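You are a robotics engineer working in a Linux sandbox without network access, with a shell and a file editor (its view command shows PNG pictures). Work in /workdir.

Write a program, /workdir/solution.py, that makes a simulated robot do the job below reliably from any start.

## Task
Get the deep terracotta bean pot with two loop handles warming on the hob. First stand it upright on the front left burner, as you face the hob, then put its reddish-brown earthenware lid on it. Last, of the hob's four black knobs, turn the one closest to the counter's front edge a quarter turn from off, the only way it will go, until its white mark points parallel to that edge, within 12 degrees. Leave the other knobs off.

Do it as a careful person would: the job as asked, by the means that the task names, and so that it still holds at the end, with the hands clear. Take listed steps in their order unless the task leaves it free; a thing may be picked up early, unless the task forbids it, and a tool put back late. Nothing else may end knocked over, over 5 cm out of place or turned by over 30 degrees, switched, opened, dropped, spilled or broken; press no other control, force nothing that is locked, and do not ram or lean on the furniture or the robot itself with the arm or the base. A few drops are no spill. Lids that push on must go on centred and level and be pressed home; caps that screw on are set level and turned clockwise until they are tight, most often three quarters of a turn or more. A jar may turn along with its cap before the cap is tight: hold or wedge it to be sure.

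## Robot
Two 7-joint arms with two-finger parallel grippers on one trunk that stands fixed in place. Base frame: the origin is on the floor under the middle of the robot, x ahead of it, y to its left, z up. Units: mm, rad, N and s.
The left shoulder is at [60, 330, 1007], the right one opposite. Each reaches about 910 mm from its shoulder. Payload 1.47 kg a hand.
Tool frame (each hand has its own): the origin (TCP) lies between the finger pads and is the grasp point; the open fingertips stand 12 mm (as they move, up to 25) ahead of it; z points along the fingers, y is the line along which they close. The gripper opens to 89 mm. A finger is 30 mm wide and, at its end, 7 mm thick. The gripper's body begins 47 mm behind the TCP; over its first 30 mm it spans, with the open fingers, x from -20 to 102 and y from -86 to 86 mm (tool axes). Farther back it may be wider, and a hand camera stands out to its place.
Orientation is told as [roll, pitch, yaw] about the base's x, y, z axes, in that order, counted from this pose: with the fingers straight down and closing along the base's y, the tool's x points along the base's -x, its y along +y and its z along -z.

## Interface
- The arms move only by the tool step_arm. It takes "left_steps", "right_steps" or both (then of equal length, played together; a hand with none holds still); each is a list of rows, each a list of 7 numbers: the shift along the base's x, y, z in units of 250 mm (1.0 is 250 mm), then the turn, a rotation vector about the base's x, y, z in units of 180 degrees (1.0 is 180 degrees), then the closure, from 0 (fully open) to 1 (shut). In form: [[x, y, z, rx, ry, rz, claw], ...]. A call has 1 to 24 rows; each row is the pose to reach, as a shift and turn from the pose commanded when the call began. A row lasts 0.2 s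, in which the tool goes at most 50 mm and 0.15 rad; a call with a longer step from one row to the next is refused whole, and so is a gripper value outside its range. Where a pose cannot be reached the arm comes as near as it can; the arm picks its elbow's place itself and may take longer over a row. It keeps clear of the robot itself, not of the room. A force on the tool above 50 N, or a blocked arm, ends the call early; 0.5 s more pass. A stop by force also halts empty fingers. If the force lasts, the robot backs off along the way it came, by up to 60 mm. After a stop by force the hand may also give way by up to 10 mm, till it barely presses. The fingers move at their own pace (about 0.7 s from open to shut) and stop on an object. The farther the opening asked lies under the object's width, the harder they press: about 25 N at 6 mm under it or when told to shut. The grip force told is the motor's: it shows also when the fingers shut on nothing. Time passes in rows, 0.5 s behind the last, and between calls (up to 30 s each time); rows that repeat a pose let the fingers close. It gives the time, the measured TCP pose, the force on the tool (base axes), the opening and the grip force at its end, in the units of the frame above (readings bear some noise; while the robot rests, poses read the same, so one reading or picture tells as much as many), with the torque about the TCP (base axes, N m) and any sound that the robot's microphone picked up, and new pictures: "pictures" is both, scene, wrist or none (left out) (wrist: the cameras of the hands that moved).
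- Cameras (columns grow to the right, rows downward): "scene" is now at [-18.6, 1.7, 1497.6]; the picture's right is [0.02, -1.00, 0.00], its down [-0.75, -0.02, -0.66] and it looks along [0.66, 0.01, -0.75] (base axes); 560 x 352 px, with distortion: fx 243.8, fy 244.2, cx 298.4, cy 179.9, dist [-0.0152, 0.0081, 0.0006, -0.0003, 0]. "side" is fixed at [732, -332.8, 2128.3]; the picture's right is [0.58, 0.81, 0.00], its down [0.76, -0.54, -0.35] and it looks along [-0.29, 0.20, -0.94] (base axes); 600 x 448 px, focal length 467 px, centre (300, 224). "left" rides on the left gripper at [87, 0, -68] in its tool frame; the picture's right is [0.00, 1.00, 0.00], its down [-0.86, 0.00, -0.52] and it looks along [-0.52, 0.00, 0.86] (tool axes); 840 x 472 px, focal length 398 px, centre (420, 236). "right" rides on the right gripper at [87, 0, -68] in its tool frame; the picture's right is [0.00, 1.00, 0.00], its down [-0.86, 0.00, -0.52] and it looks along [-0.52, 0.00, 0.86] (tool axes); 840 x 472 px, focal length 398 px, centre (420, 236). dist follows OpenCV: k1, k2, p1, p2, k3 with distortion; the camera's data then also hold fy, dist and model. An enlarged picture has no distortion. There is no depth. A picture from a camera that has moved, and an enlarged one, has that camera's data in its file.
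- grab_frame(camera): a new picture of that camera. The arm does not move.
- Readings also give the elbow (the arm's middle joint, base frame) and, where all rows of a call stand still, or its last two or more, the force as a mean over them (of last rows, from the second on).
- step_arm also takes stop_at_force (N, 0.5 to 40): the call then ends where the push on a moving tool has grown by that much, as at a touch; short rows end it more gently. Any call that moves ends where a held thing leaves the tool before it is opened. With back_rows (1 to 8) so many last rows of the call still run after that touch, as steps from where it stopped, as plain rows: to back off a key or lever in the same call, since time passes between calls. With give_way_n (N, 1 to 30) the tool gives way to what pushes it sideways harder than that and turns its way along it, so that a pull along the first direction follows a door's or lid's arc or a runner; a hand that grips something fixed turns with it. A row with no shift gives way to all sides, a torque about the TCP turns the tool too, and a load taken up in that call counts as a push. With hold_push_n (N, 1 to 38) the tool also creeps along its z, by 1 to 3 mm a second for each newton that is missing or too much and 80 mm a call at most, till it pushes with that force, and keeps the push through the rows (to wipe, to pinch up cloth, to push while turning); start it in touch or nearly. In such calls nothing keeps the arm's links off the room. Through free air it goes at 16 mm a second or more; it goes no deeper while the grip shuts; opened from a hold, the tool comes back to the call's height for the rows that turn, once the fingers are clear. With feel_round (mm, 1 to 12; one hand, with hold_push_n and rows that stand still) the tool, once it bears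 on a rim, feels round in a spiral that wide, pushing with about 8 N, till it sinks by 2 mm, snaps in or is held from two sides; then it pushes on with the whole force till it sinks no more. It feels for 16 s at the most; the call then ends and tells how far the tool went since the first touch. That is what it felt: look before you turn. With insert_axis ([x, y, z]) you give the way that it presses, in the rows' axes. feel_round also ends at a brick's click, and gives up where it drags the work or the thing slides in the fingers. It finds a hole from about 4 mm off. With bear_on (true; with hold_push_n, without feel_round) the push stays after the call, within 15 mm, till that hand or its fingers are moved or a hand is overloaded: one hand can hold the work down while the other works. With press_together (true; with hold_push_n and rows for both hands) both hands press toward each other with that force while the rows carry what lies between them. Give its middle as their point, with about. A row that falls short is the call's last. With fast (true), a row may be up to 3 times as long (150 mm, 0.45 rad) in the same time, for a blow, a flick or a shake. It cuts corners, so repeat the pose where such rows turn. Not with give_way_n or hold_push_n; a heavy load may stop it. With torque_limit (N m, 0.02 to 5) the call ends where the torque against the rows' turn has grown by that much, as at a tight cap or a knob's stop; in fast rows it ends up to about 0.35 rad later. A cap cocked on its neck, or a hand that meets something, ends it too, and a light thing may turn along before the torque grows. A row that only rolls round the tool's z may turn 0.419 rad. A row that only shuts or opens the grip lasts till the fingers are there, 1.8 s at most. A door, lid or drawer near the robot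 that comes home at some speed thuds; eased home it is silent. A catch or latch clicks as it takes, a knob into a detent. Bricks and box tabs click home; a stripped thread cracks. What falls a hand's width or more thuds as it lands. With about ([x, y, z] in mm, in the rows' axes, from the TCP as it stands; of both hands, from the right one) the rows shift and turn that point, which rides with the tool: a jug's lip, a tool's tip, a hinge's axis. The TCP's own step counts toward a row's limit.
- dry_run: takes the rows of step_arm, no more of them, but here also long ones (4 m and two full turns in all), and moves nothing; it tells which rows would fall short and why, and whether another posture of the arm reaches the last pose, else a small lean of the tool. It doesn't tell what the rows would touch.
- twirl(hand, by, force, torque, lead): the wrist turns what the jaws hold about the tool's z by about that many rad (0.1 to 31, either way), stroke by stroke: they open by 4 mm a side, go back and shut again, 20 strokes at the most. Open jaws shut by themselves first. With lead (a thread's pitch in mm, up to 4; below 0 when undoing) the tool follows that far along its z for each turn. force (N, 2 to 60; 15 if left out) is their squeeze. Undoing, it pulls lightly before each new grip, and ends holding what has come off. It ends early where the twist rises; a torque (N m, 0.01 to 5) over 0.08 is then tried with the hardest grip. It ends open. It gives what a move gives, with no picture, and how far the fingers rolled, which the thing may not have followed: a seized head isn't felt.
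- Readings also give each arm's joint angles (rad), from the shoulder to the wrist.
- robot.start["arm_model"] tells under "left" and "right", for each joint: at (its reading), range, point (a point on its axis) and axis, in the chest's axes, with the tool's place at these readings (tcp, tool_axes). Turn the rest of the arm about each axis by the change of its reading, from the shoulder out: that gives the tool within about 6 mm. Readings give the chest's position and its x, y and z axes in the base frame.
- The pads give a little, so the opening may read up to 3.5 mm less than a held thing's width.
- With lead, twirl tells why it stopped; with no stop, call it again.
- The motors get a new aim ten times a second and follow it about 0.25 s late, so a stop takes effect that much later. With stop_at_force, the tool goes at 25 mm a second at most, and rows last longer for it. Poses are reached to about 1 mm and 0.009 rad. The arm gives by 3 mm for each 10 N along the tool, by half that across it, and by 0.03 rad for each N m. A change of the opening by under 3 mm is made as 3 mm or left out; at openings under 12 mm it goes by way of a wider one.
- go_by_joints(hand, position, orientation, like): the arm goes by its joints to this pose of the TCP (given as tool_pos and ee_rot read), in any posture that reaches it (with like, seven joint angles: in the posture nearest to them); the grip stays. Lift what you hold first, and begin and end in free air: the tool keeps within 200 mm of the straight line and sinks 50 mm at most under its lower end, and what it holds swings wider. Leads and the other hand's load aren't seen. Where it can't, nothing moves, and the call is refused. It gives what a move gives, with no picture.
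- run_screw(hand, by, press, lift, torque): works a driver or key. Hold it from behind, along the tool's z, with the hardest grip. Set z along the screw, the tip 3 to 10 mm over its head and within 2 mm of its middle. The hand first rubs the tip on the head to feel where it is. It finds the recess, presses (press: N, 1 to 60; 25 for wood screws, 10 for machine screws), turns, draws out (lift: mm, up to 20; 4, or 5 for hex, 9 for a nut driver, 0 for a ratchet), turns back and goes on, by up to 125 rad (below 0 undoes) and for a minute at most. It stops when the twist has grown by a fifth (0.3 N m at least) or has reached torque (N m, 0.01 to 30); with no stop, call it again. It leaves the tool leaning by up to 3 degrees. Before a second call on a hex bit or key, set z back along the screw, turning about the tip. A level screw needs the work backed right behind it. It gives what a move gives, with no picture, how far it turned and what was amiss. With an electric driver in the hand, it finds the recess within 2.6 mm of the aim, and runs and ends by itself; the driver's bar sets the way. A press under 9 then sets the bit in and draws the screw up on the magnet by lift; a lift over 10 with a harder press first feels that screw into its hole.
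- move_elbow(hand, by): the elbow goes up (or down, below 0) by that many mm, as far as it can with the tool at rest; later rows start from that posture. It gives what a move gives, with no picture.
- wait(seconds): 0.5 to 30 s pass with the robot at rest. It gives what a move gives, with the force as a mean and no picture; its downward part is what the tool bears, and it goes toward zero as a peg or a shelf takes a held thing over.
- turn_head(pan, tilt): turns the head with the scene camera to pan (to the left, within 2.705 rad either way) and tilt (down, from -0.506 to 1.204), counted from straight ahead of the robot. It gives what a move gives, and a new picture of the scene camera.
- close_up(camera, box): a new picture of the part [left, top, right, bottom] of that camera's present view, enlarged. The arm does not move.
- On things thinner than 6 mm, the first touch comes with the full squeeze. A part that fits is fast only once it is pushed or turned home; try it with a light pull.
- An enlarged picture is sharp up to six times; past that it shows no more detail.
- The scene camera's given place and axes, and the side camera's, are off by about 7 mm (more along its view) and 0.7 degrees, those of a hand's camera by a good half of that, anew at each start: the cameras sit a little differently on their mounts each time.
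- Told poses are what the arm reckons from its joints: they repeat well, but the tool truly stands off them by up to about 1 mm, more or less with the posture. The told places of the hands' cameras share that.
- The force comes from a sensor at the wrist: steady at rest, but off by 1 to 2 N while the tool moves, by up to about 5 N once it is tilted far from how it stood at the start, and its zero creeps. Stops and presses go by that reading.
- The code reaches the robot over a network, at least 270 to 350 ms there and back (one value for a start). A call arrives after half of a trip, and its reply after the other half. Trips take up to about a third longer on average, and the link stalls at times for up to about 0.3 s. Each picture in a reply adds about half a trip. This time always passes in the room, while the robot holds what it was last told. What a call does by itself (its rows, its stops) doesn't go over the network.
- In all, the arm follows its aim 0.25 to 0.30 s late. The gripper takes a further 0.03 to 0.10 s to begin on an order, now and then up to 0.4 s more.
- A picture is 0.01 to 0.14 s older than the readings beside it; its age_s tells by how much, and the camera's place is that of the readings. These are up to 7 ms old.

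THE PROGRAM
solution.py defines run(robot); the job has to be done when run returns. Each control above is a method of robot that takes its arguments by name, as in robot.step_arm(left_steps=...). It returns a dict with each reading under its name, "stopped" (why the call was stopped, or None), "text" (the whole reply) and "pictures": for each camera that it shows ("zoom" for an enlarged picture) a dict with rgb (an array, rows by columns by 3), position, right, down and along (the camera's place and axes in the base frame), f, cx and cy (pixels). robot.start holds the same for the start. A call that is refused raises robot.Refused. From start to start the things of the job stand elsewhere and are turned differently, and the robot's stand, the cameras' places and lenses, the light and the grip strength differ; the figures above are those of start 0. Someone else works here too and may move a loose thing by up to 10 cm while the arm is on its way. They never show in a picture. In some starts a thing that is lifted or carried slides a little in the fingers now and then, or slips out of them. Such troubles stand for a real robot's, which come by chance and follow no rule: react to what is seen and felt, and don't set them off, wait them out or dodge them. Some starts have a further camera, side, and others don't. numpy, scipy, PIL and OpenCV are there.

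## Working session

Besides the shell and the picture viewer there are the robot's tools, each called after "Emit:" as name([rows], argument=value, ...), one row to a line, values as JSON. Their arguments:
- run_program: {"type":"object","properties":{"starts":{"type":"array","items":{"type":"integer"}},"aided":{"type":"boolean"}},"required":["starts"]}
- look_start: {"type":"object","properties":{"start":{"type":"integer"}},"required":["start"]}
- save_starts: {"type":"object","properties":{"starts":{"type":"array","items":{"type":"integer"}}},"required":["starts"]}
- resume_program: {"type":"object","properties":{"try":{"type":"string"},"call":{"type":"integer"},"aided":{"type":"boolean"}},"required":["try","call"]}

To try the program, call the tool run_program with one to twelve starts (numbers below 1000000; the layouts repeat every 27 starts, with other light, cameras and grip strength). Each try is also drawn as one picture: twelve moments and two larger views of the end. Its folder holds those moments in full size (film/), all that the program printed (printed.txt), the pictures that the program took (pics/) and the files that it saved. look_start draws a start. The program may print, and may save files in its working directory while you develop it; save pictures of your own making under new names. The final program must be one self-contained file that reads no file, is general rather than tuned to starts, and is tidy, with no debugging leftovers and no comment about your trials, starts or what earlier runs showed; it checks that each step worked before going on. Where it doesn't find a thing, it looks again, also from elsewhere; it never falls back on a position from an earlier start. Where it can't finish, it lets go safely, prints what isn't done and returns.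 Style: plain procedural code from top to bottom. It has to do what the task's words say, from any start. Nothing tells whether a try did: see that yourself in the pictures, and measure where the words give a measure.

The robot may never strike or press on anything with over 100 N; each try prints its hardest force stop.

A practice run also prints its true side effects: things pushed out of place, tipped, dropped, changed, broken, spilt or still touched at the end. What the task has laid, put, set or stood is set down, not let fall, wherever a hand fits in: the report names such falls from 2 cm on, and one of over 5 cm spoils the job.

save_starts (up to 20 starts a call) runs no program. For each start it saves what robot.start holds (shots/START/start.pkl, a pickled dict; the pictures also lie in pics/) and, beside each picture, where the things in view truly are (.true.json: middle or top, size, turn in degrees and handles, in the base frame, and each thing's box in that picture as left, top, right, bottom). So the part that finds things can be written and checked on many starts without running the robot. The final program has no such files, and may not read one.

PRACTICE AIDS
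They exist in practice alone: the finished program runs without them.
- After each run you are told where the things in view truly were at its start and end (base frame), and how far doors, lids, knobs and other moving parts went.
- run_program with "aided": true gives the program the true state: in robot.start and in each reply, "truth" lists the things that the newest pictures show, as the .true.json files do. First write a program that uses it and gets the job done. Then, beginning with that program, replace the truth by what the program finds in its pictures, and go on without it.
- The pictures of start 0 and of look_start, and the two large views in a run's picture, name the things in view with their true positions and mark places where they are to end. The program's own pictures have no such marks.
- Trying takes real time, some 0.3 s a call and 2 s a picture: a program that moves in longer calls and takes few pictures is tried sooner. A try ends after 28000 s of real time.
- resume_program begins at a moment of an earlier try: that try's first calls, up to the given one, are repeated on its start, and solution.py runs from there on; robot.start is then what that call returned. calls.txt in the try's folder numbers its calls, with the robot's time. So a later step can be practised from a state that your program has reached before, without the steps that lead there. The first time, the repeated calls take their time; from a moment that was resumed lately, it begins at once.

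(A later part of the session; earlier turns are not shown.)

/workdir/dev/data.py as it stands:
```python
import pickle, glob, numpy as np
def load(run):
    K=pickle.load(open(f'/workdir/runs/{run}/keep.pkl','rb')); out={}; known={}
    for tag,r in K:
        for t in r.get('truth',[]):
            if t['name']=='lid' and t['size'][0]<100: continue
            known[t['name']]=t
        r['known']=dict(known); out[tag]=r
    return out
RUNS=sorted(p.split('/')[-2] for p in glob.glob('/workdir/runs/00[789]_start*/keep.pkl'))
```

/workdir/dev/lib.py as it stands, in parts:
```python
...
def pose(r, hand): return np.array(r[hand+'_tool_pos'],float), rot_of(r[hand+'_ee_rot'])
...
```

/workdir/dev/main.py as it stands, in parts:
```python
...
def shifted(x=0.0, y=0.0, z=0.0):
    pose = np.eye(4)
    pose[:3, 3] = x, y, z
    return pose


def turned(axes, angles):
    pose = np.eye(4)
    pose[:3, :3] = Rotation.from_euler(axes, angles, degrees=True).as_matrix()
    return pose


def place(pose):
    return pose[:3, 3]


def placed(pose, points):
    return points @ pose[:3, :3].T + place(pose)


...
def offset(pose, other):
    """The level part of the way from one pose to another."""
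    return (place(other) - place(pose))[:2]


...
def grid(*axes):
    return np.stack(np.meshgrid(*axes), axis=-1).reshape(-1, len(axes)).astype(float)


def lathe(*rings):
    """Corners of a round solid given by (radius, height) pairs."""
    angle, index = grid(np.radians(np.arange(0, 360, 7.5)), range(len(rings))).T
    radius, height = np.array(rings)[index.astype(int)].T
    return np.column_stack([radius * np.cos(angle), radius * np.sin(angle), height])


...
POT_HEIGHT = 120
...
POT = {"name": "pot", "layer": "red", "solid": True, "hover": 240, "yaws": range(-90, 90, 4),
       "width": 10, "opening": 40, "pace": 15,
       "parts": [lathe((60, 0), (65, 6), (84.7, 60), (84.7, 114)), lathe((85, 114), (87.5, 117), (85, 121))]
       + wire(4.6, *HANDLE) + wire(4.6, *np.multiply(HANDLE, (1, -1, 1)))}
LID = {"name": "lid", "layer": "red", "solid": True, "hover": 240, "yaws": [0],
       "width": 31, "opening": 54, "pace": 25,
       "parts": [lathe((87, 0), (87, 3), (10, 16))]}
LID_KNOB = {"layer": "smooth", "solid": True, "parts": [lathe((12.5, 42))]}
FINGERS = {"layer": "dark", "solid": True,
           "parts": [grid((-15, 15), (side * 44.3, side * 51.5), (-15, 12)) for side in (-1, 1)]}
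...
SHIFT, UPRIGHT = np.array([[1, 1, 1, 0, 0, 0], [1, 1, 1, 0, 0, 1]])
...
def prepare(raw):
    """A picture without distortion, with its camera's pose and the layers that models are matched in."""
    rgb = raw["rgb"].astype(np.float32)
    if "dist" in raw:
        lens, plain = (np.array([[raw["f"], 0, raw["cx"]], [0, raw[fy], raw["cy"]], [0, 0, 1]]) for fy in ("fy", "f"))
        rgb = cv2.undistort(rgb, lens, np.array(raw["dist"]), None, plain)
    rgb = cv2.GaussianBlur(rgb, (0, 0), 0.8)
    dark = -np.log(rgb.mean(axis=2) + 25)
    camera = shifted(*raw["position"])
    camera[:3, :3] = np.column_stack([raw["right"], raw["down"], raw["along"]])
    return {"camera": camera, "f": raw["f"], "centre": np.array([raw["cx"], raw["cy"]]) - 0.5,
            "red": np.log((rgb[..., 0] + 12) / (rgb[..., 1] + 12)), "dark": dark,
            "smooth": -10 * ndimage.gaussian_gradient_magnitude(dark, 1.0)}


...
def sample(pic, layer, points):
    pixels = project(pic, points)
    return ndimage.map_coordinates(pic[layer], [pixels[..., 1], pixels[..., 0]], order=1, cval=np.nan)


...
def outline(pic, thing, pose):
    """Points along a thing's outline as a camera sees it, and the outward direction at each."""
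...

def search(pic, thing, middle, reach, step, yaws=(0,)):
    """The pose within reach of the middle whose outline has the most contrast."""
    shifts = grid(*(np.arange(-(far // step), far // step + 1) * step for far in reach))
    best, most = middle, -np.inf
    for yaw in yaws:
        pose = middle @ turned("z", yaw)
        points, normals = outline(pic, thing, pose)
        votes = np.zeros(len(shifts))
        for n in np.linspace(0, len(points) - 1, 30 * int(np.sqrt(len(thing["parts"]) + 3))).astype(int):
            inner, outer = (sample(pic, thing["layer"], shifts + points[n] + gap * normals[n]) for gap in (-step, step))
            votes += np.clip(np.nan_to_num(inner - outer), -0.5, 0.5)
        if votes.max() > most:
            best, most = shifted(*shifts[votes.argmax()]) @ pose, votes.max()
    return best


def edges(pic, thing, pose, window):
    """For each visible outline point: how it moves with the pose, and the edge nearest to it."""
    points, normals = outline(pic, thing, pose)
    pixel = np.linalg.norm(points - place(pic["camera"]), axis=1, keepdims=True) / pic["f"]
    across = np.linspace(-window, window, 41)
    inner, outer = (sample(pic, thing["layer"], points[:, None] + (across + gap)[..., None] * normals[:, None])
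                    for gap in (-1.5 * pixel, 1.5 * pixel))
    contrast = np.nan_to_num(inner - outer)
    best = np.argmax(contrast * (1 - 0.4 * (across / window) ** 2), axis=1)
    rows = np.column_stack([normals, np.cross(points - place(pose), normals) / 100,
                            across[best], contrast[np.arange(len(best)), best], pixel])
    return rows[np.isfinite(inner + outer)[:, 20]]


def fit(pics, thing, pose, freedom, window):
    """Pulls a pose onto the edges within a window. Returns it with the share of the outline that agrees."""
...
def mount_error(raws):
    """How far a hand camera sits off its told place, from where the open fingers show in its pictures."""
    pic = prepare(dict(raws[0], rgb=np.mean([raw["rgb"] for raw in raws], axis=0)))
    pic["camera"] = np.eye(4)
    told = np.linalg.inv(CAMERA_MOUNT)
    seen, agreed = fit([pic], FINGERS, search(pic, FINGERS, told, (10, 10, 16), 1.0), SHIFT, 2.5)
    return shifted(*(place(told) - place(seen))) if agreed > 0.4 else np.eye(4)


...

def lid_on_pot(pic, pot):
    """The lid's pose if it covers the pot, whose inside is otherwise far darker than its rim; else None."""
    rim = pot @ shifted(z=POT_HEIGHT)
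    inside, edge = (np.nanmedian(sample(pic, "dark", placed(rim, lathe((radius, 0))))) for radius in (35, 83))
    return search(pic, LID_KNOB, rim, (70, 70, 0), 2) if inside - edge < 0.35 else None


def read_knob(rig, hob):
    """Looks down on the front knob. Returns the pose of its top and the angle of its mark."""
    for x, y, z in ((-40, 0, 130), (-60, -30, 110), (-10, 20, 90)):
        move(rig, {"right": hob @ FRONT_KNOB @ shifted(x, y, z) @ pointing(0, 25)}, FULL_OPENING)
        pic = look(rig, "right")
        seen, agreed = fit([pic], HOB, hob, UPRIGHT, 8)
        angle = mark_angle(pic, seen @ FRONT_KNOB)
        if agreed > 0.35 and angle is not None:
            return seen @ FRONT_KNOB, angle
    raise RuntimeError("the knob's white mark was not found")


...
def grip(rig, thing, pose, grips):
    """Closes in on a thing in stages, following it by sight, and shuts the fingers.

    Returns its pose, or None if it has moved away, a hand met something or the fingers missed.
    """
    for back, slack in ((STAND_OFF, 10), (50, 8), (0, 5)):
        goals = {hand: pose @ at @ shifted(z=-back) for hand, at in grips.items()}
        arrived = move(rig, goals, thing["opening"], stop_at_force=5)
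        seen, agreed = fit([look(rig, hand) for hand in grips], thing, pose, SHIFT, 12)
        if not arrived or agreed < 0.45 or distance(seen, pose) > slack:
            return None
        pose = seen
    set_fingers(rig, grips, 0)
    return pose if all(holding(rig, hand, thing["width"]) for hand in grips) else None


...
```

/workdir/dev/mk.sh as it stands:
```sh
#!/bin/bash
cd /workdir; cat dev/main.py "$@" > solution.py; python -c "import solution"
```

Emit:
run_program(starts=[0,2], aided=true)

```text
start 0: the program ran to its end; ended at 356 s after 161 calls; force stops 0; side effects: none; picture: runs/008_start0/film.png
truly, at the start (base frame, mm): bean pot middle [700.0, -157.0, 1038.0], turned -90.0 degrees; hob front left ring top [700.0, 75.0, 978.0], turned -90.0 degrees; lid middle [562.0, 411.0, 951.0], turned -81.0 degrees; hob front left knob middle [640.0, -340.0, 950.0], turned to 0.0 degrees (shut 0.0, open 160.0)
truly, at the end (base frame, mm): bean pot middle [700.0, 74.0, 1038.0], turned -90.0 degrees; hob front left ring top [700.0, 75.0, 978.0], turned -90.0 degrees; lid middle [699.0, 75.0, 1119.0], turned -112.0 degrees; hob front left knob middle [640.0, -340.0, 950.0], turned to 0.0 degrees (shut 0.0, open 160.0); curtain ring middle [482.0, -515.0, 870.0], slid to 0.0 (shut 0.0, open 80.0)
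truly, parts that move: hob front left knob turns from 0 (shut) to 160 (open) degrees: 0 at the start, 0 to 0 on the way, 0 at the end; curtain ring slides from 0 (shut) to 722 (open) mm: 0 at the start, 0 to 0 on the way, 0 at the end; hob curtain slides from 0 (shut) to 802 (open) mm: 0 at the start, 0 to 0 on the way, 0 at the end; curtain ring slides from 0 (shut) to 642 (open) mm: 0 at the start, 0 to 0 on the way, 0 at the end; curtain ring slides from 0 (shut) to 481 (open) mm: 0 at the start, 0 to 0 on the way, 0 at the end; hob back left knob turns from 0 (shut) to 160 (open) degrees: 0 at the start, 0 to 0 on the way, 0 at the end; hob back right knob turns from 0 (shut) to 160 (open) degrees: 0 at the start, 0 to 0 on the way, 0 at the end; dishwasher program dial turns from 0 (shut) to 240 (open) degrees: 0 at the start, 0 to 0 on the way, 0 at the end
Not done: put the lid on the pot; turn the front knob (too many attempts failed).
stand_pot | #37 stopped in row 8 (left hand): the force on th   | put_lid | #67 stopped in row 10 (left hand): the force on t   | put_lid | put_lid | put_lid | put_lid | put_lid | put_lid | put_lid | put_lid | put_lid | put_lid calls 161 real 2682s

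start 2: the program ran to its end; ended at 371 s after 161 calls; force stops 0; side effects: none; picture: runs/008_start2/film.png
truly, at the start (base frame, mm): bean pot middle [650.0, -307.0, 1038.0], turned -90.0 degrees; hob front left ring top [650.0, -75.0, 978.0], turned -90.0 degrees; lid middle [629.0, 264.0, 951.0], turned -7.0 degrees; hob front left knob middle [590.0, -490.0, 950.0], turned to 0.0 degrees (shut 0.0, open 160.0); curtain ring middle [432.0, 2.0, 870.0], slid to 0.0 (shut 0.0, open 562.0); curtain ring middle [432.0, -83.0, 870.0], slid to 0.0 (shut 0.0, open 481.0); curtain ring middle [432.0, 145.0, 870.0], slid to 0.0 (shut 0.0, open 642.0); curtain ring middle [432.0, -306.0, 870.0], slid to 0.0 (shut 0.0, open 321.0); curtain ring middle [432.0, -202.0, 870.0], slid to 0.0 (shut 0.0, open 401.0); curtain ring middle [432.0, -438.0, 870.0], slid to 0.0 (shut 0.0, open 241.0); curtain ring middle [432.0, 258.0, 870.0], slid to 0.0 (shut 0.0, open 722.0)
truly, at the end (base frame, mm): bean pot middle [652.0, -77.0, 1038.0], turned -90.0 degrees; hob front left ring top [650.0, -75.0, 978.0], turned -90.0 degrees; lid middle [649.0, -79.0, 1119.0], turned -33.0 degrees; hob front left knob middle [590.0, -490.0, 950.0], turned to 0.0 degrees (shut 0.0, open 160.0); lid middle [822.0, -700.0, 1123.0], turned -95.0 degrees; lid middle [854.0, -614.0, 1123.0], turned -80.0 degrees; hob back left knob middle [710.0, -490.0, 950.0], turned to 0.0 degrees (shut 0.0, open 160.0); oil bottle middle [822.0, -700.0, 1029.0], turned -95.0 degrees
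truly, parts that move: hob front left knob turns from 0 (shut) to 160 (open) degrees: 0 at the start, 0 to 0 on the way, 0 at the end; curtain ring slides from 0 (shut) to 562 (open) mm: 0 at the start, 0 to 0 on the way, 0 at the end; curtain ring slides from 0 (shut) to 481 (open) mm: 0 at the start, 0 to 0 on the way, 0 at the end; curtain ring slides from 0 (shut) to 642 (open) mm: 0 at the start, 0 to 0 on the way, 0 at the end; curtain ring slides from 0 (shut) to 321 (open) mm: 0 at the start, 0 to 0 on the way, 0 at the end; curtain ring slides from 0 (shut) to 401 (open) mm: 0 at the start, 0 to 0 on the way, 0 at the end; curtain ring slides from 0 (shut) to 241 (open) mm: 0 at the start, 0 to 0 on the way, 0 at the end; curtain ring slides from 0 (shut) to 722 (open) mm: 0 at the start, 0 to 0 on the way, 0 at the end
Not done: put the lid on the pot; turn the front knob (too many attempts failed).
stand_pot | #37 stopped in row 8 (left hand): the force on th   | put_lid | #67 stopped in row 9 (left hand): the force on th   | put_lid | put_lid | put_lid | put_lid | put_lid | put_lid | put_lid | put_lid | put_lid | put_lid calls 161 real 2797s
```

```bash
cd /workdir; grep -v fingers runs/008_start0/log.txt | cut -c1-210 | head -125 | tail -112
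```

```text
12 t=27 turn_head  bean pot [700.0, -157.0, 1038.0] y-90.0 t0 lid [562.0, 411.0, 951.0] y-81.0 t0   
    fit pot [ 701.1 -156.5  990.3] yaw -0.1 sup 0.99 moved 11.6 err [ 1.1  0.5 12.3]
13 t=31 step_arm  r [614.6, -179.3, 1230.5] F[0.2, 0.2, 0.0] w88.7   
14 t=31 grab_frame right bean pot [700.0, -157.0, 1038.0] y-90.0 t0 lid [562.0, 411.0, 951.0] y-81.0 t0   
    fit pot [ 699.5 -155.1  979.1] yaw -0.1 sup 0.96 moved 2.3 err [-0.5  1.9  1.1]
    lid_on None
== stand_pot
15 t=36 step_arm  r [469.2, -445.7, 1269.9] F[0.3, 0.5, 0.3] w88.7 l [470.6, 134.0, 1269.6] F[0.1, 0.4, -0.1] w88.7   
16 t=40 go_by_joints  r [629.3, -379.3, 1216.4] F[0.5, -0.2, -0.3] w88.7 q[-0.379, 0.105, -0.141, 1.731, 1.428, 1.482, 2.777]   
17 t=44 go_by_joints  l [629.9, 69.4, 1216.4] F[-0.7, 0.3, 0.4] w88.7 q[0.314, -0.04, -0.058, 1.902, 1.63, 0.731, 2.786]   
18 t=50 step_arm  r [628.9, -379.8, 1106.6] F[0.5, -0.1, -0.3] w40.0 l [629.9, 69.1, 1107.0] F[-0.8, 0.3, 0.4] w40.3   
19 t=50 grab_frame right bean pot [700.0, -157.0, 1038.0] y-90.0 t0 lid [562.0, 411.0, 951.0] y-81.0 t0   
20 t=50 grab_frame left bean pot [700.0, -157.0, 1038.0] y-90.0 t0 lid [562.0, 411.0, 951.0] y-81.0 t0   
    fit pot [ 702.  -155.   979.1] yaw -0.1 sup 0.99 moved 2.5 err [2.  2.  1.1]
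21 t=55 step_arm  r [668.9, -320.8, 1094.8] F[0.7, -0.2, -0.4] w40.0 l [669.1, 11.3, 1093.7] F[-1.2, 0.4, 0.2] w40.3   
22 t=55 grab_frame right bean pot [700.0, -157.0, 1038.0] y-90.0 t0 lid [562.0, 411.0, 951.0] y-81.0 t0   
23 t=55 grab_frame left bean pot [700.0, -157.0, 1038.0] y-90.0 t0 lid [562.0, 411.0, 951.0] y-81.0 t0   
    fit pot [ 700.8 -155.6  979. ] yaw -0.1 sup 0.96 moved 1.4 err [0.8 1.4 1. ]
24 t=59 step_arm  r [694.3, -280.5, 1084.9] F[0.5, 0.0, -0.4] w40.0 l [694.4, -31.3, 1085.5] F[-0.9, 0.0, 0.2] w40.3   
25 t=59 grab_frame right bean pot [700.0, -157.0, 1038.0] y-90.0 t0 lid [562.0, 411.0, 951.0] y-81.0 t0   
26 t=59 grab_frame left bean pot [700.0, -157.0, 1038.0] y-90.0 t0 lid [562.0, 411.0, 951.0] y-81.0 t0   
    fit pot [ 698.9 -156.3  978.7] yaw -0.1 sup 0.95 moved 2.0 err [-1.1  0.7  0.7]
27 t=62 step_arm  r [694.1, -280.6, 1084.4] F[0.4, -0.5, -0.3] w10.1 l [694.4, -31.2, 1086.3] F[-1.0, -0.7, 2.3] w10.1   
28 t=63 step_arm  r [694.2, -280.3, 1095.9] F[1.0, -0.4, -6.5] w10.1 l [694.5, -30.9, 1094.9] F[-0.9, -0.7, -6.2] w10.1   
29 t=63 grab_frame right bean pot [700.0, -157.0, 1049.0] y-90.0 t1 lid [562.0, 411.0, 951.0] y-81.0 t0   
30 t=63 grab_frame left bean pot [700.0, -157.0, 1050.0] y-90.0 t1 lid [562.0, 411.0, 951.0] y-81.0 t0   
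    fit pot [ 698.8 -155.8  990.6] yaw -0.1 sup 0.88 moved 1.2 err [-1.2  1.2  0.6]
31 t=68 step_arm  r [695.0, -49.8, 1098.3] F[2.0, 0.8, -5.6] w10.1 l [694.8, 199.6, 1099.3] F[-2.1, -1.4, -5.0] w10.1   
32 t=68 grab_frame right bean pot [700.0, 74.0, 1051.0] y-90.0 t1 lid [562.0, 411.0, 951.0] y-81.0 t0   
33 t=68 grab_frame left bean pot [700.0, 74.0, 1052.0] y-90.0 t1 lid [562.0, 411.0, 951.0] y-81.0 t0   
    fit pot [699.2  75.  992.3] yaw -0.1 sup 0.96 moved 0.9 err [-0.8  1.   0.3]
34 t=71 step_arm  r [694.7, -48.2, 1094.7] F[1.6, -0.2, -6.2] w10.1 l [694.7, 201.1, 1095.3] F[-1.9, 0.1, -4.6] w10.1   
35 t=71 grab_frame right bean pot [700.0, 75.0, 1048.0] y-90.0 t1 lid [562.0, 411.0, 951.0] y-81.0 t0   
36 t=71 grab_frame left bean pot [700.0, 75.0, 1048.0] y-90.0 t1 lid [562.0, 411.0, 951.0] y-81.0 t0   
    fit pot [699.7  76.2 988.3] yaw -0.1 sup 0.95 moved 1.0 err [-0.3  1.2  0.3]
37 t=75 step_arm  r [693.9, -48.7, 1084.8] F[0.9, -0.1, -4.3] w10.1 l [694.6, 200.8, 1086.1] F[-0.8, -0.3, -2.4] w10.1 stopped in row 8 (left hand): the force on the tool changed by as much as was asked; the co
38 t=78 step_arm  r [694.0, -48.7, 1084.8] F[0.6, 0.0, -0.5] w39.6 l [694.8, 200.8, 1086.1] F[-1.1, 0.0, 0.5] w39.6   
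39 t=80 step_arm  r [629.8, -148.4, 1105.2] F[0.6, 0.0, -0.8] w39.6 l [630.8, 300.0, 1106.6] F[-0.8, -0.1, 0.3] w39.6   
40 t=81 step_arm  l [630.8, 300.4, 1215.5] F[-0.8, 0.1, 0.4] w88.4   
41 t=86 go_by_joints  l [469.8, 470.3, 1269.6] F[-0.1, 0.4, 0.4] w88.4 q[-0.384, -0.606, -0.01, 2.063, 0.188, 0.925, -0.276]   
42 t=87 step_arm  r [630.1, -148.4, 1215.1] F[0.8, -0.1, -0.6] w88.4   
43 t=92 go_by_joints  r [469.4, -620.8, 1270.5] F[-0.1, 0.2, -0.2] w88.4 q[-0.438, -0.396, -0.182, 1.911, 0.093, 0.845, -0.232]   
44 t=93 turn_head  bean pot [700.0, 74.0, 1038.0] y-90.0 t0 lid [562.0, 411.0, 951.0] y-81.0 t0   
    fit pot [698.9  72.8 989.4] yaw -0.1 sup 0.99 moved 10.6 err [-1.1 -1.2 11.4]
45 t=96 step_arm  l [615.8, 105.6, 1229.2] F[-0.4, 0.1, 0.1] w88.4   
46 t=96 grab_frame left bean pot [700.0, 74.0, 1038.0] y-90.0 t0 lid [562.0, 411.0, 951.0] y-81.0 t0   
    fit pot [699.3  75.8 979.4] yaw -0.3 sup 1.00 moved 1.1 err [-0.7  1.8  1.4]
    lid_on None
47 t=100 step_arm  l [615.5, 106.2, 1229.5] F[-0.5, -0.1, 0.1] w88.4   
48 t=102 go_by_joints  l [471.6, 468.7, 1269.6] F[-0.3, 0.5, 0.2] w88.4 q[-0.38, -0.606, -0.007, 2.066, 0.187, 0.918, -0.274]   
49 t=104 turn_head  bean pot [700.0, 74.0, 1038.0] y-90.0 t0 lid [562.0, 411.0, 951.0] y-81.0 t0   
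    fit lid [569.3 414.2 933.8] yaw -0.1 sup 1.00 moved 12.2 err [7.3 3.2 3.8]
50 t=108 step_arm  l [478.8, 400.5, 1174.6] F[-0.4, 0.0, 0.2] w88.4   
51 t=108 grab_frame left bean pot [700.0, 74.0, 1038.0] y-90.0 t0 lid [562.0, 411.0, 951.0] y-81.0 t0   
    fit lid [560.7 411.7 931.1] yaw 1.2 sup 1.00 moved 3.1 err [-1.3  0.7  1.1]
== put_lid
52 t=114 step_arm  l [483.9, 399.6, 1070.4] F[-0.5, 0.2, -0.2] w53.6   
53 t=114 grab_frame left bean pot [700.0, 74.0, 1038.0] y-90.0 t0 lid [562.0, 411.0, 951.0] y-81.0 t0   
    fit lid [561.5 411.2 930.9] yaw 9.3 sup 0.98 moved 1.0 err [-0.5  0.2  0.9]
54 t=118 step_arm  l [527.6, 405.2, 1015.5] F[-0.2, -0.1, 0.1] w53.6   
55 t=118 grab_frame left bean pot [700.0, 74.0, 1038.0] y-90.0 t0 lid [562.0, 411.0, 951.0] y-81.0 t0   
    fit lid [562.4 411.3 930.9] yaw 9.3 sup 0.84 moved 0.9 err [0.4 0.3 0.9]
56 t=122 step_arm  l [558.3, 411.4, 975.7] F[-0.5, 0.3, 0.4] w53.6   
57 t=122 grab_frame left bean pot [700.0, 74.0, 1038.0] y-90.0 t0 lid [562.0, 411.0, 951.0] y-81.0 t0   
    fit lid [563.  411.4 930.6] yaw 9.3 sup 0.96 moved 0.7 err [1.  0.4 0.6]
58 t=124 step_arm  l [558.1, 411.1, 975.8] F[-0.4, 0.3, 0.6] w31.7   
59 t=125 step_arm  l [558.1, 410.9, 989.8] F[-0.9, 0.2, -1.5] w31.7   
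60 t=125 grab_frame left bean pot [700.0, 74.0, 1038.0] y-90.0 t0 lid [562.0, 411.0, 966.0] y-81.0 t0   
    fit lid [562.8 412.2 945.6] yaw 9.3 sup 1.00 moved 0.9 err [0.8 1.2 0.6]
61 t=129 step_arm  l [558.1, 409.5, 1174.1] F[-0.2, -0.1, -1.7] w31.7   
62 t=129 grab_frame left bean pot [700.0, 74.0, 1038.0] y-90.0 t0 lid [562.0, 410.0, 1149.0] y-81.0 t0   
    fit lid [ 562.7  411.1 1128.4] yaw 9.3 sup 0.91 moved 1.0 err [0.7 1.1 0.4]
63 t=133 step_arm  l [695.1, 77.0, 1174.2] F[-0.6, 0.3, -1.8] w31.7   
64 t=133 grab_frame left bean pot [700.0, 74.0, 1038.0] y-90.0 t0 lid [699.0, 75.0, 1150.0] y-112.0 t0   
    fit lid [ 699.3   75.8 1129.2] yaw -21.7 sup 1.00 moved 0.2 err [0.3 0.8 0.2]
65 t=135 step_arm  l [695.4, 77.3, 1157.6] F[-0.8, -0.1, -1.6] w31.7   
66 t=135 grab_frame left bean pot [700.0, 74.0, 1038.0] y-90.0 t0 lid [699.0, 75.0, 1132.0] y-112.0 t0   
    fit lid [ 699.6   76.1 1111.9] yaw -21.7 sup 0.81 moved 0.6 err [0.6 1.1 0.9]
67 t=139 step_arm  l [694.6, 76.3, 1143.8] F[-0.5, 0.5, 0.2] w31.7 stopped in row 10 (left hand): the force on the tool changed by as much as was asked; the commanded pose now lies on the row's line, as far alo
68 t=140 step_arm  l [694.6, 76.3, 1143.8] F[-0.4, 0.3, 0.2] w53.6   
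69 t=142 step_arm  l [625.7, 104.2, 1238.9] F[-0.4, 0.1, 0.3] w53.6   
70 t=144 step_arm  l [625.9, 103.8, 1238.0] F[-0.8, 0.0, 0.4] w88.4   
71 t=146 go_by_joints  l [468.8, 471.2, 1269.8] F[-0.7, 0.0, 0.1] w88.4 q[-0.318, -0.616, -0.054, 2.077, 0.143, 0.906, -0.243]   
72 t=147 turn_head  bean pot [700.0, 74.0, 1038.0] y-90.0 t0 lid [699.0, 75.0, 1119.0] y-112.0 t0   
    fit pot [690.2  73.4 998.5] yaw -0.1 sup 0.99 moved 4.8 err [-9.8 -0.6 20.5]
73 t=151 step_arm  l [606.2, 109.2, 1238.5] F[-0.4, 0.0, 0.0] w88.4   
74 t=151 grab_frame left bean pot [700.0, 74.0, 1038.0] y-90.0 t0 lid [699.0, 75.0, 1119.0] y-112.0 t0   
    fit pot [698.1  75.8 983.8] yaw -0.3 sup 0.96 moved 1.3 err [-1.9  1.8  5.8]
    lid_on [ 50. -66.]
== put_lid
75 t=159 step_arm  l [678.1, 41.4, 1242.8] F[-0.6, 0.2, 0.5] w53.6   
76 t=159 grab_frame left bean pot [700.0, 74.0, 1038.0] y-90.0 t0 lid [699.0, 75.0, 1119.0] y-112.0 t0   
    fit lid [ 757.9   12.1 1100.4] yaw -25.0 sup 0.08 moved 10.7 err [ 58.9 -62.9   2.4]
77 t=161 step_arm  l [678.1, 41.4, 1242.7] F[-0.6, 0.0, 0.5] w53.6   
78 t=163 step_arm  l [612.2, 73.1, 1337.6] F[-0.5, 0.0, -0.4] w53.6   
79 t=164 step_arm  l [611.8, 73.8, 1338.0] F[-0.4, -0.2, 0.3] w88.4   
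80 t=167 go_by_joints  l [469.7, 470.8, 1270.4] F[-0.1, -0.1, 0.5] w88.4 q[-0.389, -0.609, -0.007, 2.068, 0.197, 0.916, -0.284]   
81 t=168 turn_head  bean pot [700.0, 74.0, 1038.0] y-90.0 t0 lid [699.0, 75.0, 1119.0] y-112.0 t0   
    fit pot [689.6  73.4 998.9] yaw -0.1 sup 0.99 moved 5.2 err [-10.4  -0.6  20.9]
82 t=172 step_arm  l [606.3, 107.3, 1239.4] F[-0.6, 0.1, 0.5] w88.4   
83 t=172 grab_frame left bean pot [700.0, 74.0, 1038.0] y-90.0 t0 lid [699.0, 75.0, 1119.0] y-112.0 t0   
    fit pot [697.9  76.  983.5] yaw -0.3 sup 0.97 moved 2.1 err [-2.1  2.   5.5]
    lid_on [ 50. -68.]
== put_lid
84 t=179 step_arm  l [678.0, 41.9, 1242.5] F[-0.3, -0.1, 0.3] w53.6   
85 t=179 grab_frame left bean pot [700.0, 74.0, 1038.0] y-90.0 t0 lid [699.0, 75.0, 1119.0] y-112.0 t0   
    fit lid [ 757.6   12.9 1102.1] yaw -25.1 sup 0.08 moved 11.0 err [ 58.6 -62.1   4.1]
86 t=181 step_arm  l [677.7, 41.6, 1243.0] F[-0.7, 0.3, 0.3] w53.6   
87 t=183 step_arm  l [610.5, 72.4, 1336.3] F[0.1, -0.1, -0.2] w53.6   
88 t=184 step_arm  l [609.8, 72.2, 1337.0] F[-0.3, 0.1, 0.6] w88.7   
89 t=187 go_by_joints  l [469.8, 471.1, 1269.6] F[-0.3, 0.2, 1.2] w88.4 q[-0.382, -0.611, -0.012, 2.07, 0.192, 0.915, -0.278]   
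90 t=188 turn_head  bean pot [700.0, 74.0, 1038.0] y-90.0 t0 lid [699.0, 75.0, 1119.0] y-112.0 t0   
```

```bash
cd /workdir; ls runs/008_start0/pics | head -12; cat runs/008_start0/pics/074_left.json; head -5 runs/008_start0/calls.txt | cut -c1-150
cat >> dev/data.py <<'E'
import json, cv2
def raw_of(run,name):
    d=json.load(open(f'/workdir/runs/{run}/pics/{name}.json')); d['rgb']=cv2.imread(f'/workdir/runs/{run}/pics/{name}.png')[...,::-1]
    return d
E
```

```text
000_left.json
000_left.png
000_right.json
000_right.png
000_scene.json
000_scene.png
000_side.json
000_side.png
006_right.json
006_right.png
007_left.json
007_left.png
1 1.0 s step_arm
2 4.4 s go_by_joints
3 5.5 s step_arm
4 9.4 s go_by_joints
5 9.7 s grab_framecat: runs/008_start0/pics/074_left.json: No such file or directory
```

```bash
cd /workdir; ls runs/008_start0/pics | grep png | tr '\n' ' '; cat runs/008_start0/pics/075_left.json; ls runs/008_start2/pics | grep png | tail -32| tr '\n' ' '; grep fingers runs/008_start0/log.txt | tail -1;  grep fingers runs/008_start2/log.txt | tail -1
```

```text
000_left.png 000_right.png 000_scene.png 000_side.png 006_right.png 007_left.png 009_scene.png 012_left.png 016_scene.png 018_right.png 026_right.png 027_left.png 030_right.png 031_left.png 033_right.png 034_left.png 038_right.png 039_left.png 042_right.png 043_left.png 045_right.png 046_left.png 057_scene.png 059_left.png 063_scene.png 065_left.png 068_left.png 070_left.png 073_left.png 076_left.png 079_left.png 081_left.png 083_left.png 090_scene.png 092_left.png 095_left.png 100_scene.png 102_left.png 105_left.png 110_scene.png 112_left.png 115_left.png 120_scene.png 122_left.png 125_left.png 130_scene.png 132_left.png 135_left.png 140_scene.png 142_left.png 144_left.png 150_scene.png 152_left.png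 154_left.png 160_scene.png 162_left.png 164_left.png 170_scene.png 172_left.png 174_left.png 180_scene.png 182_left.png 184_left.png 080_left.png 082_left.png 090_scene.png 092_left.png 095_left.png 101_scene.png 103_left.png 106_left.png 111_scene.png 113_left.png 116_left.png 121_scene.png 123_left.png 126_left.png 131_scene.png 133_left.png 136_left.png 141_scene.png 143_left.png 145_left.png 151_scene.png 153_left.png 155_left.png 161_scene.png 163_left.png 165_left.png 171_scene.png 173_left.png 175_left.png 181_scene.png 183_left.png 185_left.png     fingers [ -1.2  -0.2 -10.5] 0.86
    fingers [-1.6 -2.4 -3.7] 0.77cat: runs/008_start0/pics/075_left.json: No such file or directory
```

```bash
cd /workdir; cat runs/008_start0/pics/092_left.json; echo; sed -i 's|"smooth": -10 \* ndimage.gaussian_gradient_magnitude(dark, 1.0)}|"smooth": -0.4 * np.log(ndimage.gaussian_gradient_magnitude(dark, 1.0) + 0.005)}|' dev/main.py
cat > dev/t8.py <<'E'
import sys,time,json; sys.path.insert(0,'dev')
from main import *
import main
from data import *
np.set_printoptions(precision=1,suppress=True,linewidth=200)
CAL=pickle.load(open('dev/cal.pkl','rb'))
V=[]
for run in RUNS:
    if not run.startswith('007'): continue
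    D=load(run)
    for tag in('done','lidfar'):
        if tag in D:
            p=prepare(D[tag]['pictures']['left']); p['camera']=p['camera']@shifted(*CAL[run,'left']); V.append((run+tag,p,shifted(*D[tag]['known']['lid']['centre'])@shifted(z=-21)))
for run,c,L in(('008_start0',(1.2,.2,10.5),(699,75,1098)),('008_start2',(1.6,2.4,3.7),(649,-79,1098))):
    p=prepare(raw_of(run,'092_left')); p['camera']=p['camera']@shifted(*c); V.append((run,p,shifted(*L)))
for nm,pic,T in V:
    P,N=outline(pic,LID_KNOB,T); S=grid(np.arange(-120,121,2),np.arange(-120,121,2),0)
    v=sum(np.clip(np.nan_to_num(sample(pic,'smooth',S+p-2*n)-sample(pic,'smooth',S+p+2*n)),-.5,.5) for p,n in zip(P,N))/len(P)
    far=np.linalg.norm(S,axis=1)>8
    print(nm,place(search(pic,LID_KNOB,T@shifted(z=4),(70,70,0),2))-place(T),v[~far].max().round(2),v[far].max().round(2),S[far][v[far].argmax()])
E
python dev/t8.py
```

```text
{"position": [619.1, 103.7, 1348.1], "right": [-0.3722, -0.9281, -0.0085], "down": [-0.9007, 0.3633, -0.2381], "along": [0.2241, -0.0809, -0.9712], "f": 397.7, "cx": 420.0, "cy": 236.0, "age_s": 0.073}
007_start0lidfar [-2.  0.  4.] 0.47 0.33 [-94. -80.   0.]
007_start1done [-2.  0.  4.] 0.42 0.32 [ 80. -76.   0.]
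007_start1lidfar [-2.  0.  4.] 0.43 0.24 [ 12. -98.   0.]
007_start16done [-2.  0.  4.] 0.44 0.33 [ 82. -76.   0.]
007_start16lidfar [-2.  2.  4.] 0.48 0.32 [ -72. -120.    0.]
007_start2lidfar [0. 0. 4.] 0.49 0.22 [-76. -56.   0.]
007_start23done [0. 0. 4.] 0.48 0.35 [  -6. -112.    0.]
007_start23lidfar [ 2. -2.  4.] 0.48 0.34 [-102.  -44.    0.]
007_start9done [0. 0. 4.] 0.45 0.34 [ 80. -76.   0.]
007_start9lidfar [0. 0. 4.] 0.49 0.31 [-94.   6.   0.]
008_start0 [-2.  2.  4.] 0.44 0.35 [ 52. -68.   0.]
008_start2 [-2.  0.  4.] 0.45 0.37 [ -34. -100.    0.]
```

```bash
cd /workdir; python - <<'E'
s=open('dev/main.py').read()
a=s.index('def search('); b=s.index('def edges(')
s=s[:a]+'''def votes(pic, thing, pose, shifts, gap):
    """The mean contrast across a thing's outline for each of many shifts of its pose."""
    points, normals = outline(pic, thing, pose)
    chosen = np.linspace(0, len(points) - 1, 30 * int(np.sqrt(len(thing["parts"]) + 3))).astype(int)
    total = np.zeros(len(shifts))
    for point, normal in zip(points[chosen], normals[chosen]):
        inner, outer = (sample(pic, thing["layer"], shifts + point + side * normal) for side in (-gap, gap))
        total += np.clip(np.nan_to_num(inner - outer), -0.5, 0.5)
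    return total / len(chosen)


def search(pic, things, middle, reach, step, yaws=(0,)):
    """The pose within reach of the middle at which the outlines of the things have the most contrast."""
    shifts = grid(*(np.arange(-(far // step), far // step + 1) * step for far in reach))
    poses = [middle @ turned("z", yaw) for yaw in yaws]
    scores = np.array([sum(votes(pic, thing, pose, shifts, step) for thing in things) for pose in poses])
    yaw, shift = np.unravel_index(scores.argmax(), scores.shape)
    return shifted(*shifts[shift]) @ poses[yaw]


'''+s[b:]
s=s.replace('search(pic, FINGERS,','search(pic, [FINGERS],').replace('search(pic, thing,','search(pic, [thing],')
a=s.index('def lid_on_pot('); b=s.index('def read_knob(')
s=s[:a]+'''def lid_on_pot(pic, pot):
    """The lid's pose if it lies on the pot, else None: an open pot is far darker inside than at its rim."""
    lid = search(pic, [LID, LID_KNOB], pot @ shifted(z=POT_HEIGHT), (90, 90, 0), 2)
    inside, edge = (np.nanmedian(sample(pic, "dark", placed(lid, lathe((radius, 0))))) for radius in (35, 83))
    return lid if inside - edge < 0.35 else None


'''+s[b:]
s=s.replace('if not arrived or agreed < 0.45 or','if not arrived or agreed < 0.3 or')
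open('dev/main.py','w').write(s)
E
cat > dev/t8.py <<'E'
import sys,time,json; sys.path.insert(0,'dev')
from main import *
from data import *
np.set_printoptions(precision=1,suppress=True,linewidth=200)
CAL=pickle.load(open('dev/cal.pkl','rb'))
V=[]
for run in RUNS:
    if not run.startswith('007'): continue
    D=load(run)
    for tag,h in(('done','left'),('potlook','left'),('look','right')):
        if tag in D:
            p=prepare(D[tag]['pictures'][h]); p['camera']=p['camera']@shifted(*CAL[run,h]); V.append((run+tag,p,shifted(*D[tag]['known']['bean pot']['centre'])@shifted(z=-60)))
for run,c,L in(('008_start0',(1.2,.2,10.5),(700,74,978)),('008_start2',(1.6,2.4,3.7),(652,-77,978))):
    p=prepare(raw_of(run,'092_left')); p['camera']=p['camera']@shifted(*c); V.append((run,p,shifted(*L)))
for nm,pic,T in V:
    pot,s=fit([pic],POT,T,UPRIGHT,6); l=lid_on_pot(pic,pot)
    print(nm,None if l is None else offset(pot,l),end=' | ')
E
python dev/t8.py; dev/mk.sh dev/wrap.py
```

```text
007_start0potlook [68. 34.] | 007_start0look [50. 66.] | 007_start1done [0. 2.] | 007_start1potlook [ 72. -24.] | 007_start1look None | 007_start16done [-2.  0.] | 007_start16potlook [ 72. -22.] | 007_start16look None | 007_start2potlook [ 70. -22.] | 007_start2look [-84. -54.] | 007_start23done [-2.  2.] | 007_start23potlook [ 72. -18.] | 007_start23look [50. 62.] | 007_start9done [-2.  0.] | 007_start9potlook [70. 38.] | 007_start9look [50. 60.] | 008_start0 [-2.  0.] | 008_start2 [-2.  2.] | 
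```

```bash
cd /workdir; cat >> dev/t8.py <<'E'
print()
for nm,pic,T in V:
    pot,s=fit([pic],POT,T,UPRIGHT,6); rim=pot@shifted(z=120)
    lid=search(pic, [LID, LID_KNOB], rim, (90, 90, 0), 2); o=[]
    for L in (lid,rim):
        P=placed(L,lathe((30,10),(50,8),(70,4),(82,2)))
        o+=[np.ptp(np.nanpercentile(sample(pic,k,P),[10,90])) for k in('dark','red')]+[np.nanmedian(sample(pic,'smooth',P))]
    z=np.zeros((1,3))
    print(nm,offset(pot,lid),*['%.2f'%v for v in o],'| votes',*['%.2f'%votes(pic,t,L,z,2)[0] for L in(lid,rim) for t in(LID,LID_KNOB)])
E
python dev/t8.py | tail -n +2
```

```text
007_start0potlook [68. 34.] 1.49 0.63 1.61 1.09 0.32 1.54 | votes 0.01 0.34 0.19 -0.03
007_start0look [50. 66.] 1.05 0.65 1.46 0.99 0.31 1.44 | votes 0.03 0.30 0.18 0.04
007_start1done [0. 2.] 0.62 0.15 1.79 0.60 0.14 1.80 | votes 0.26 0.38 0.26 0.36
007_start1potlook [ 72. -24.] 1.01 0.60 1.50 1.03 0.33 1.45 | votes 0.01 0.30 0.21 -0.03
007_start1look [-4.  2.] 1.09 0.41 1.52 1.00 0.43 1.53 | votes 0.20 0.17 0.19 0.05
007_start16done [-2.  0.] 0.76 0.09 1.81 0.79 0.09 1.82 | votes 0.28 0.47 0.28 0.38
007_start16potlook [ 72. -22.] 1.08 0.66 1.47 1.26 0.33 1.46 | votes 0.02 0.29 0.22 -0.07
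007_start16look [-2.  0.] 1.25 0.37 1.46 1.18 0.39 1.46 | votes 0.27 0.08 0.18 0.09
007_start2potlook [ 70. -22.] 0.95 0.64 1.54 1.12 0.30 1.48 | votes 0.01 0.28 0.19 -0.03
007_start2look [-84. -54.] 1.60 0.50 1.63 1.01 0.36 1.56 | votes 0.01 0.33 0.17 0.01
007_start23done [-2.  2.] 0.69 0.10 1.86 0.70 0.09 1.86 | votes 0.25 0.49 0.27 0.38
007_start23potlook [ 72. -18.] 1.12 0.66 1.51 1.29 0.30 1.51 | votes 0.01 0.34 0.21 0.03
007_start23look [50. 62.] 1.14 0.74 1.45 1.20 0.36 1.55 | votes 0.02 0.35 0.18 0.00
007_start9done [-2.  0.] 0.66 0.13 1.89 0.66 0.13 1.89 | votes 0.26 0.50 0.26 0.40
007_start9potlook [70. 38.] 1.52 0.63 1.62 1.14 0.29 1.48 | votes -0.00 0.35 0.19 -0.04
007_start9look [50. 60.] 1.11 0.76 1.46 1.05 0.37 1.42 | votes 0.02 0.32 0.19 -0.04
008_start0 [-2.  0.] 0.61 0.11 1.85 0.61 0.11 1.84 | votes 0.30 0.35 0.22 0.32
008_start2 [-2.  2.] 0.62 0.10 1.85 0.63 0.09 1.85 | votes 0.25 0.34 0.17 0.25
```

```bash
cd /workdir; python - <<'E'
s=open('dev/main.py').read()
a=s.index('def lid_on_pot('); b=s.index('def read_knob(')
s=s[:a]+'''def lid_on_pot(pic, pot):
    """The lid's pose if it lies on the pot, else None: an open pot is far darker inside than at its rim."""
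    rim = pot @ shifted(z=POT_HEIGHT)
    inside, edge = (sample(pic, "dark", placed(rim, lathe((radius, 0)))) for radius in (30, 83))
    if not np.nanpercentile(inside, 30) - np.nanmedian(edge) < 0.3:
        return None
    return search(pic, [LID, LID_KNOB], rim, (90, 90, 0), 2)


'''+s[b:]
open('dev/main.py','w').write(s)
s=open('dev/t8.py').read(); s=s[:s.index('for nm,pic,T in V')]+'''for nm,pic,T in V:
    pot,s=fit([pic],POT,T,UPRIGHT,6); l=lid_on_pot(pic,pot); rim=pot@shifted(z=120)
    inside, edge = (sample(pic, "dark", placed(rim, lathe((radius, 0)))) for radius in (30, 83))
    print(nm[4:],None if l is None else offset(pot,l),'%.2f'%(np.nanpercentile(inside, 30) - np.nanmedian(edge)),end=' | ')
'''
open('dev/t8.py','w').write(s)
E
python dev/t8.py; dev/mk.sh dev/wrap.py
```

```text
start0potlook None 0.80 | start0look None 0.80 | start1done [0. 2.] -0.09 | start1potlook None 0.79 | start1look None 0.84 | start16done [-2.  0.] -0.11 | start16potlook None 0.97 | start16look None 0.94 | start2potlook None 0.87 | start2look None 0.75 | start23done [-2.  2.] -0.08 | start23potlook None 1.02 | start23look None 0.96 | start9done [-2.  0.] -0.12 | start9potlook None 0.83 | start9look None 0.81 | start0 [-2.  0.] -0.09 | start2 [-2.  2.] -0.09 | 
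```

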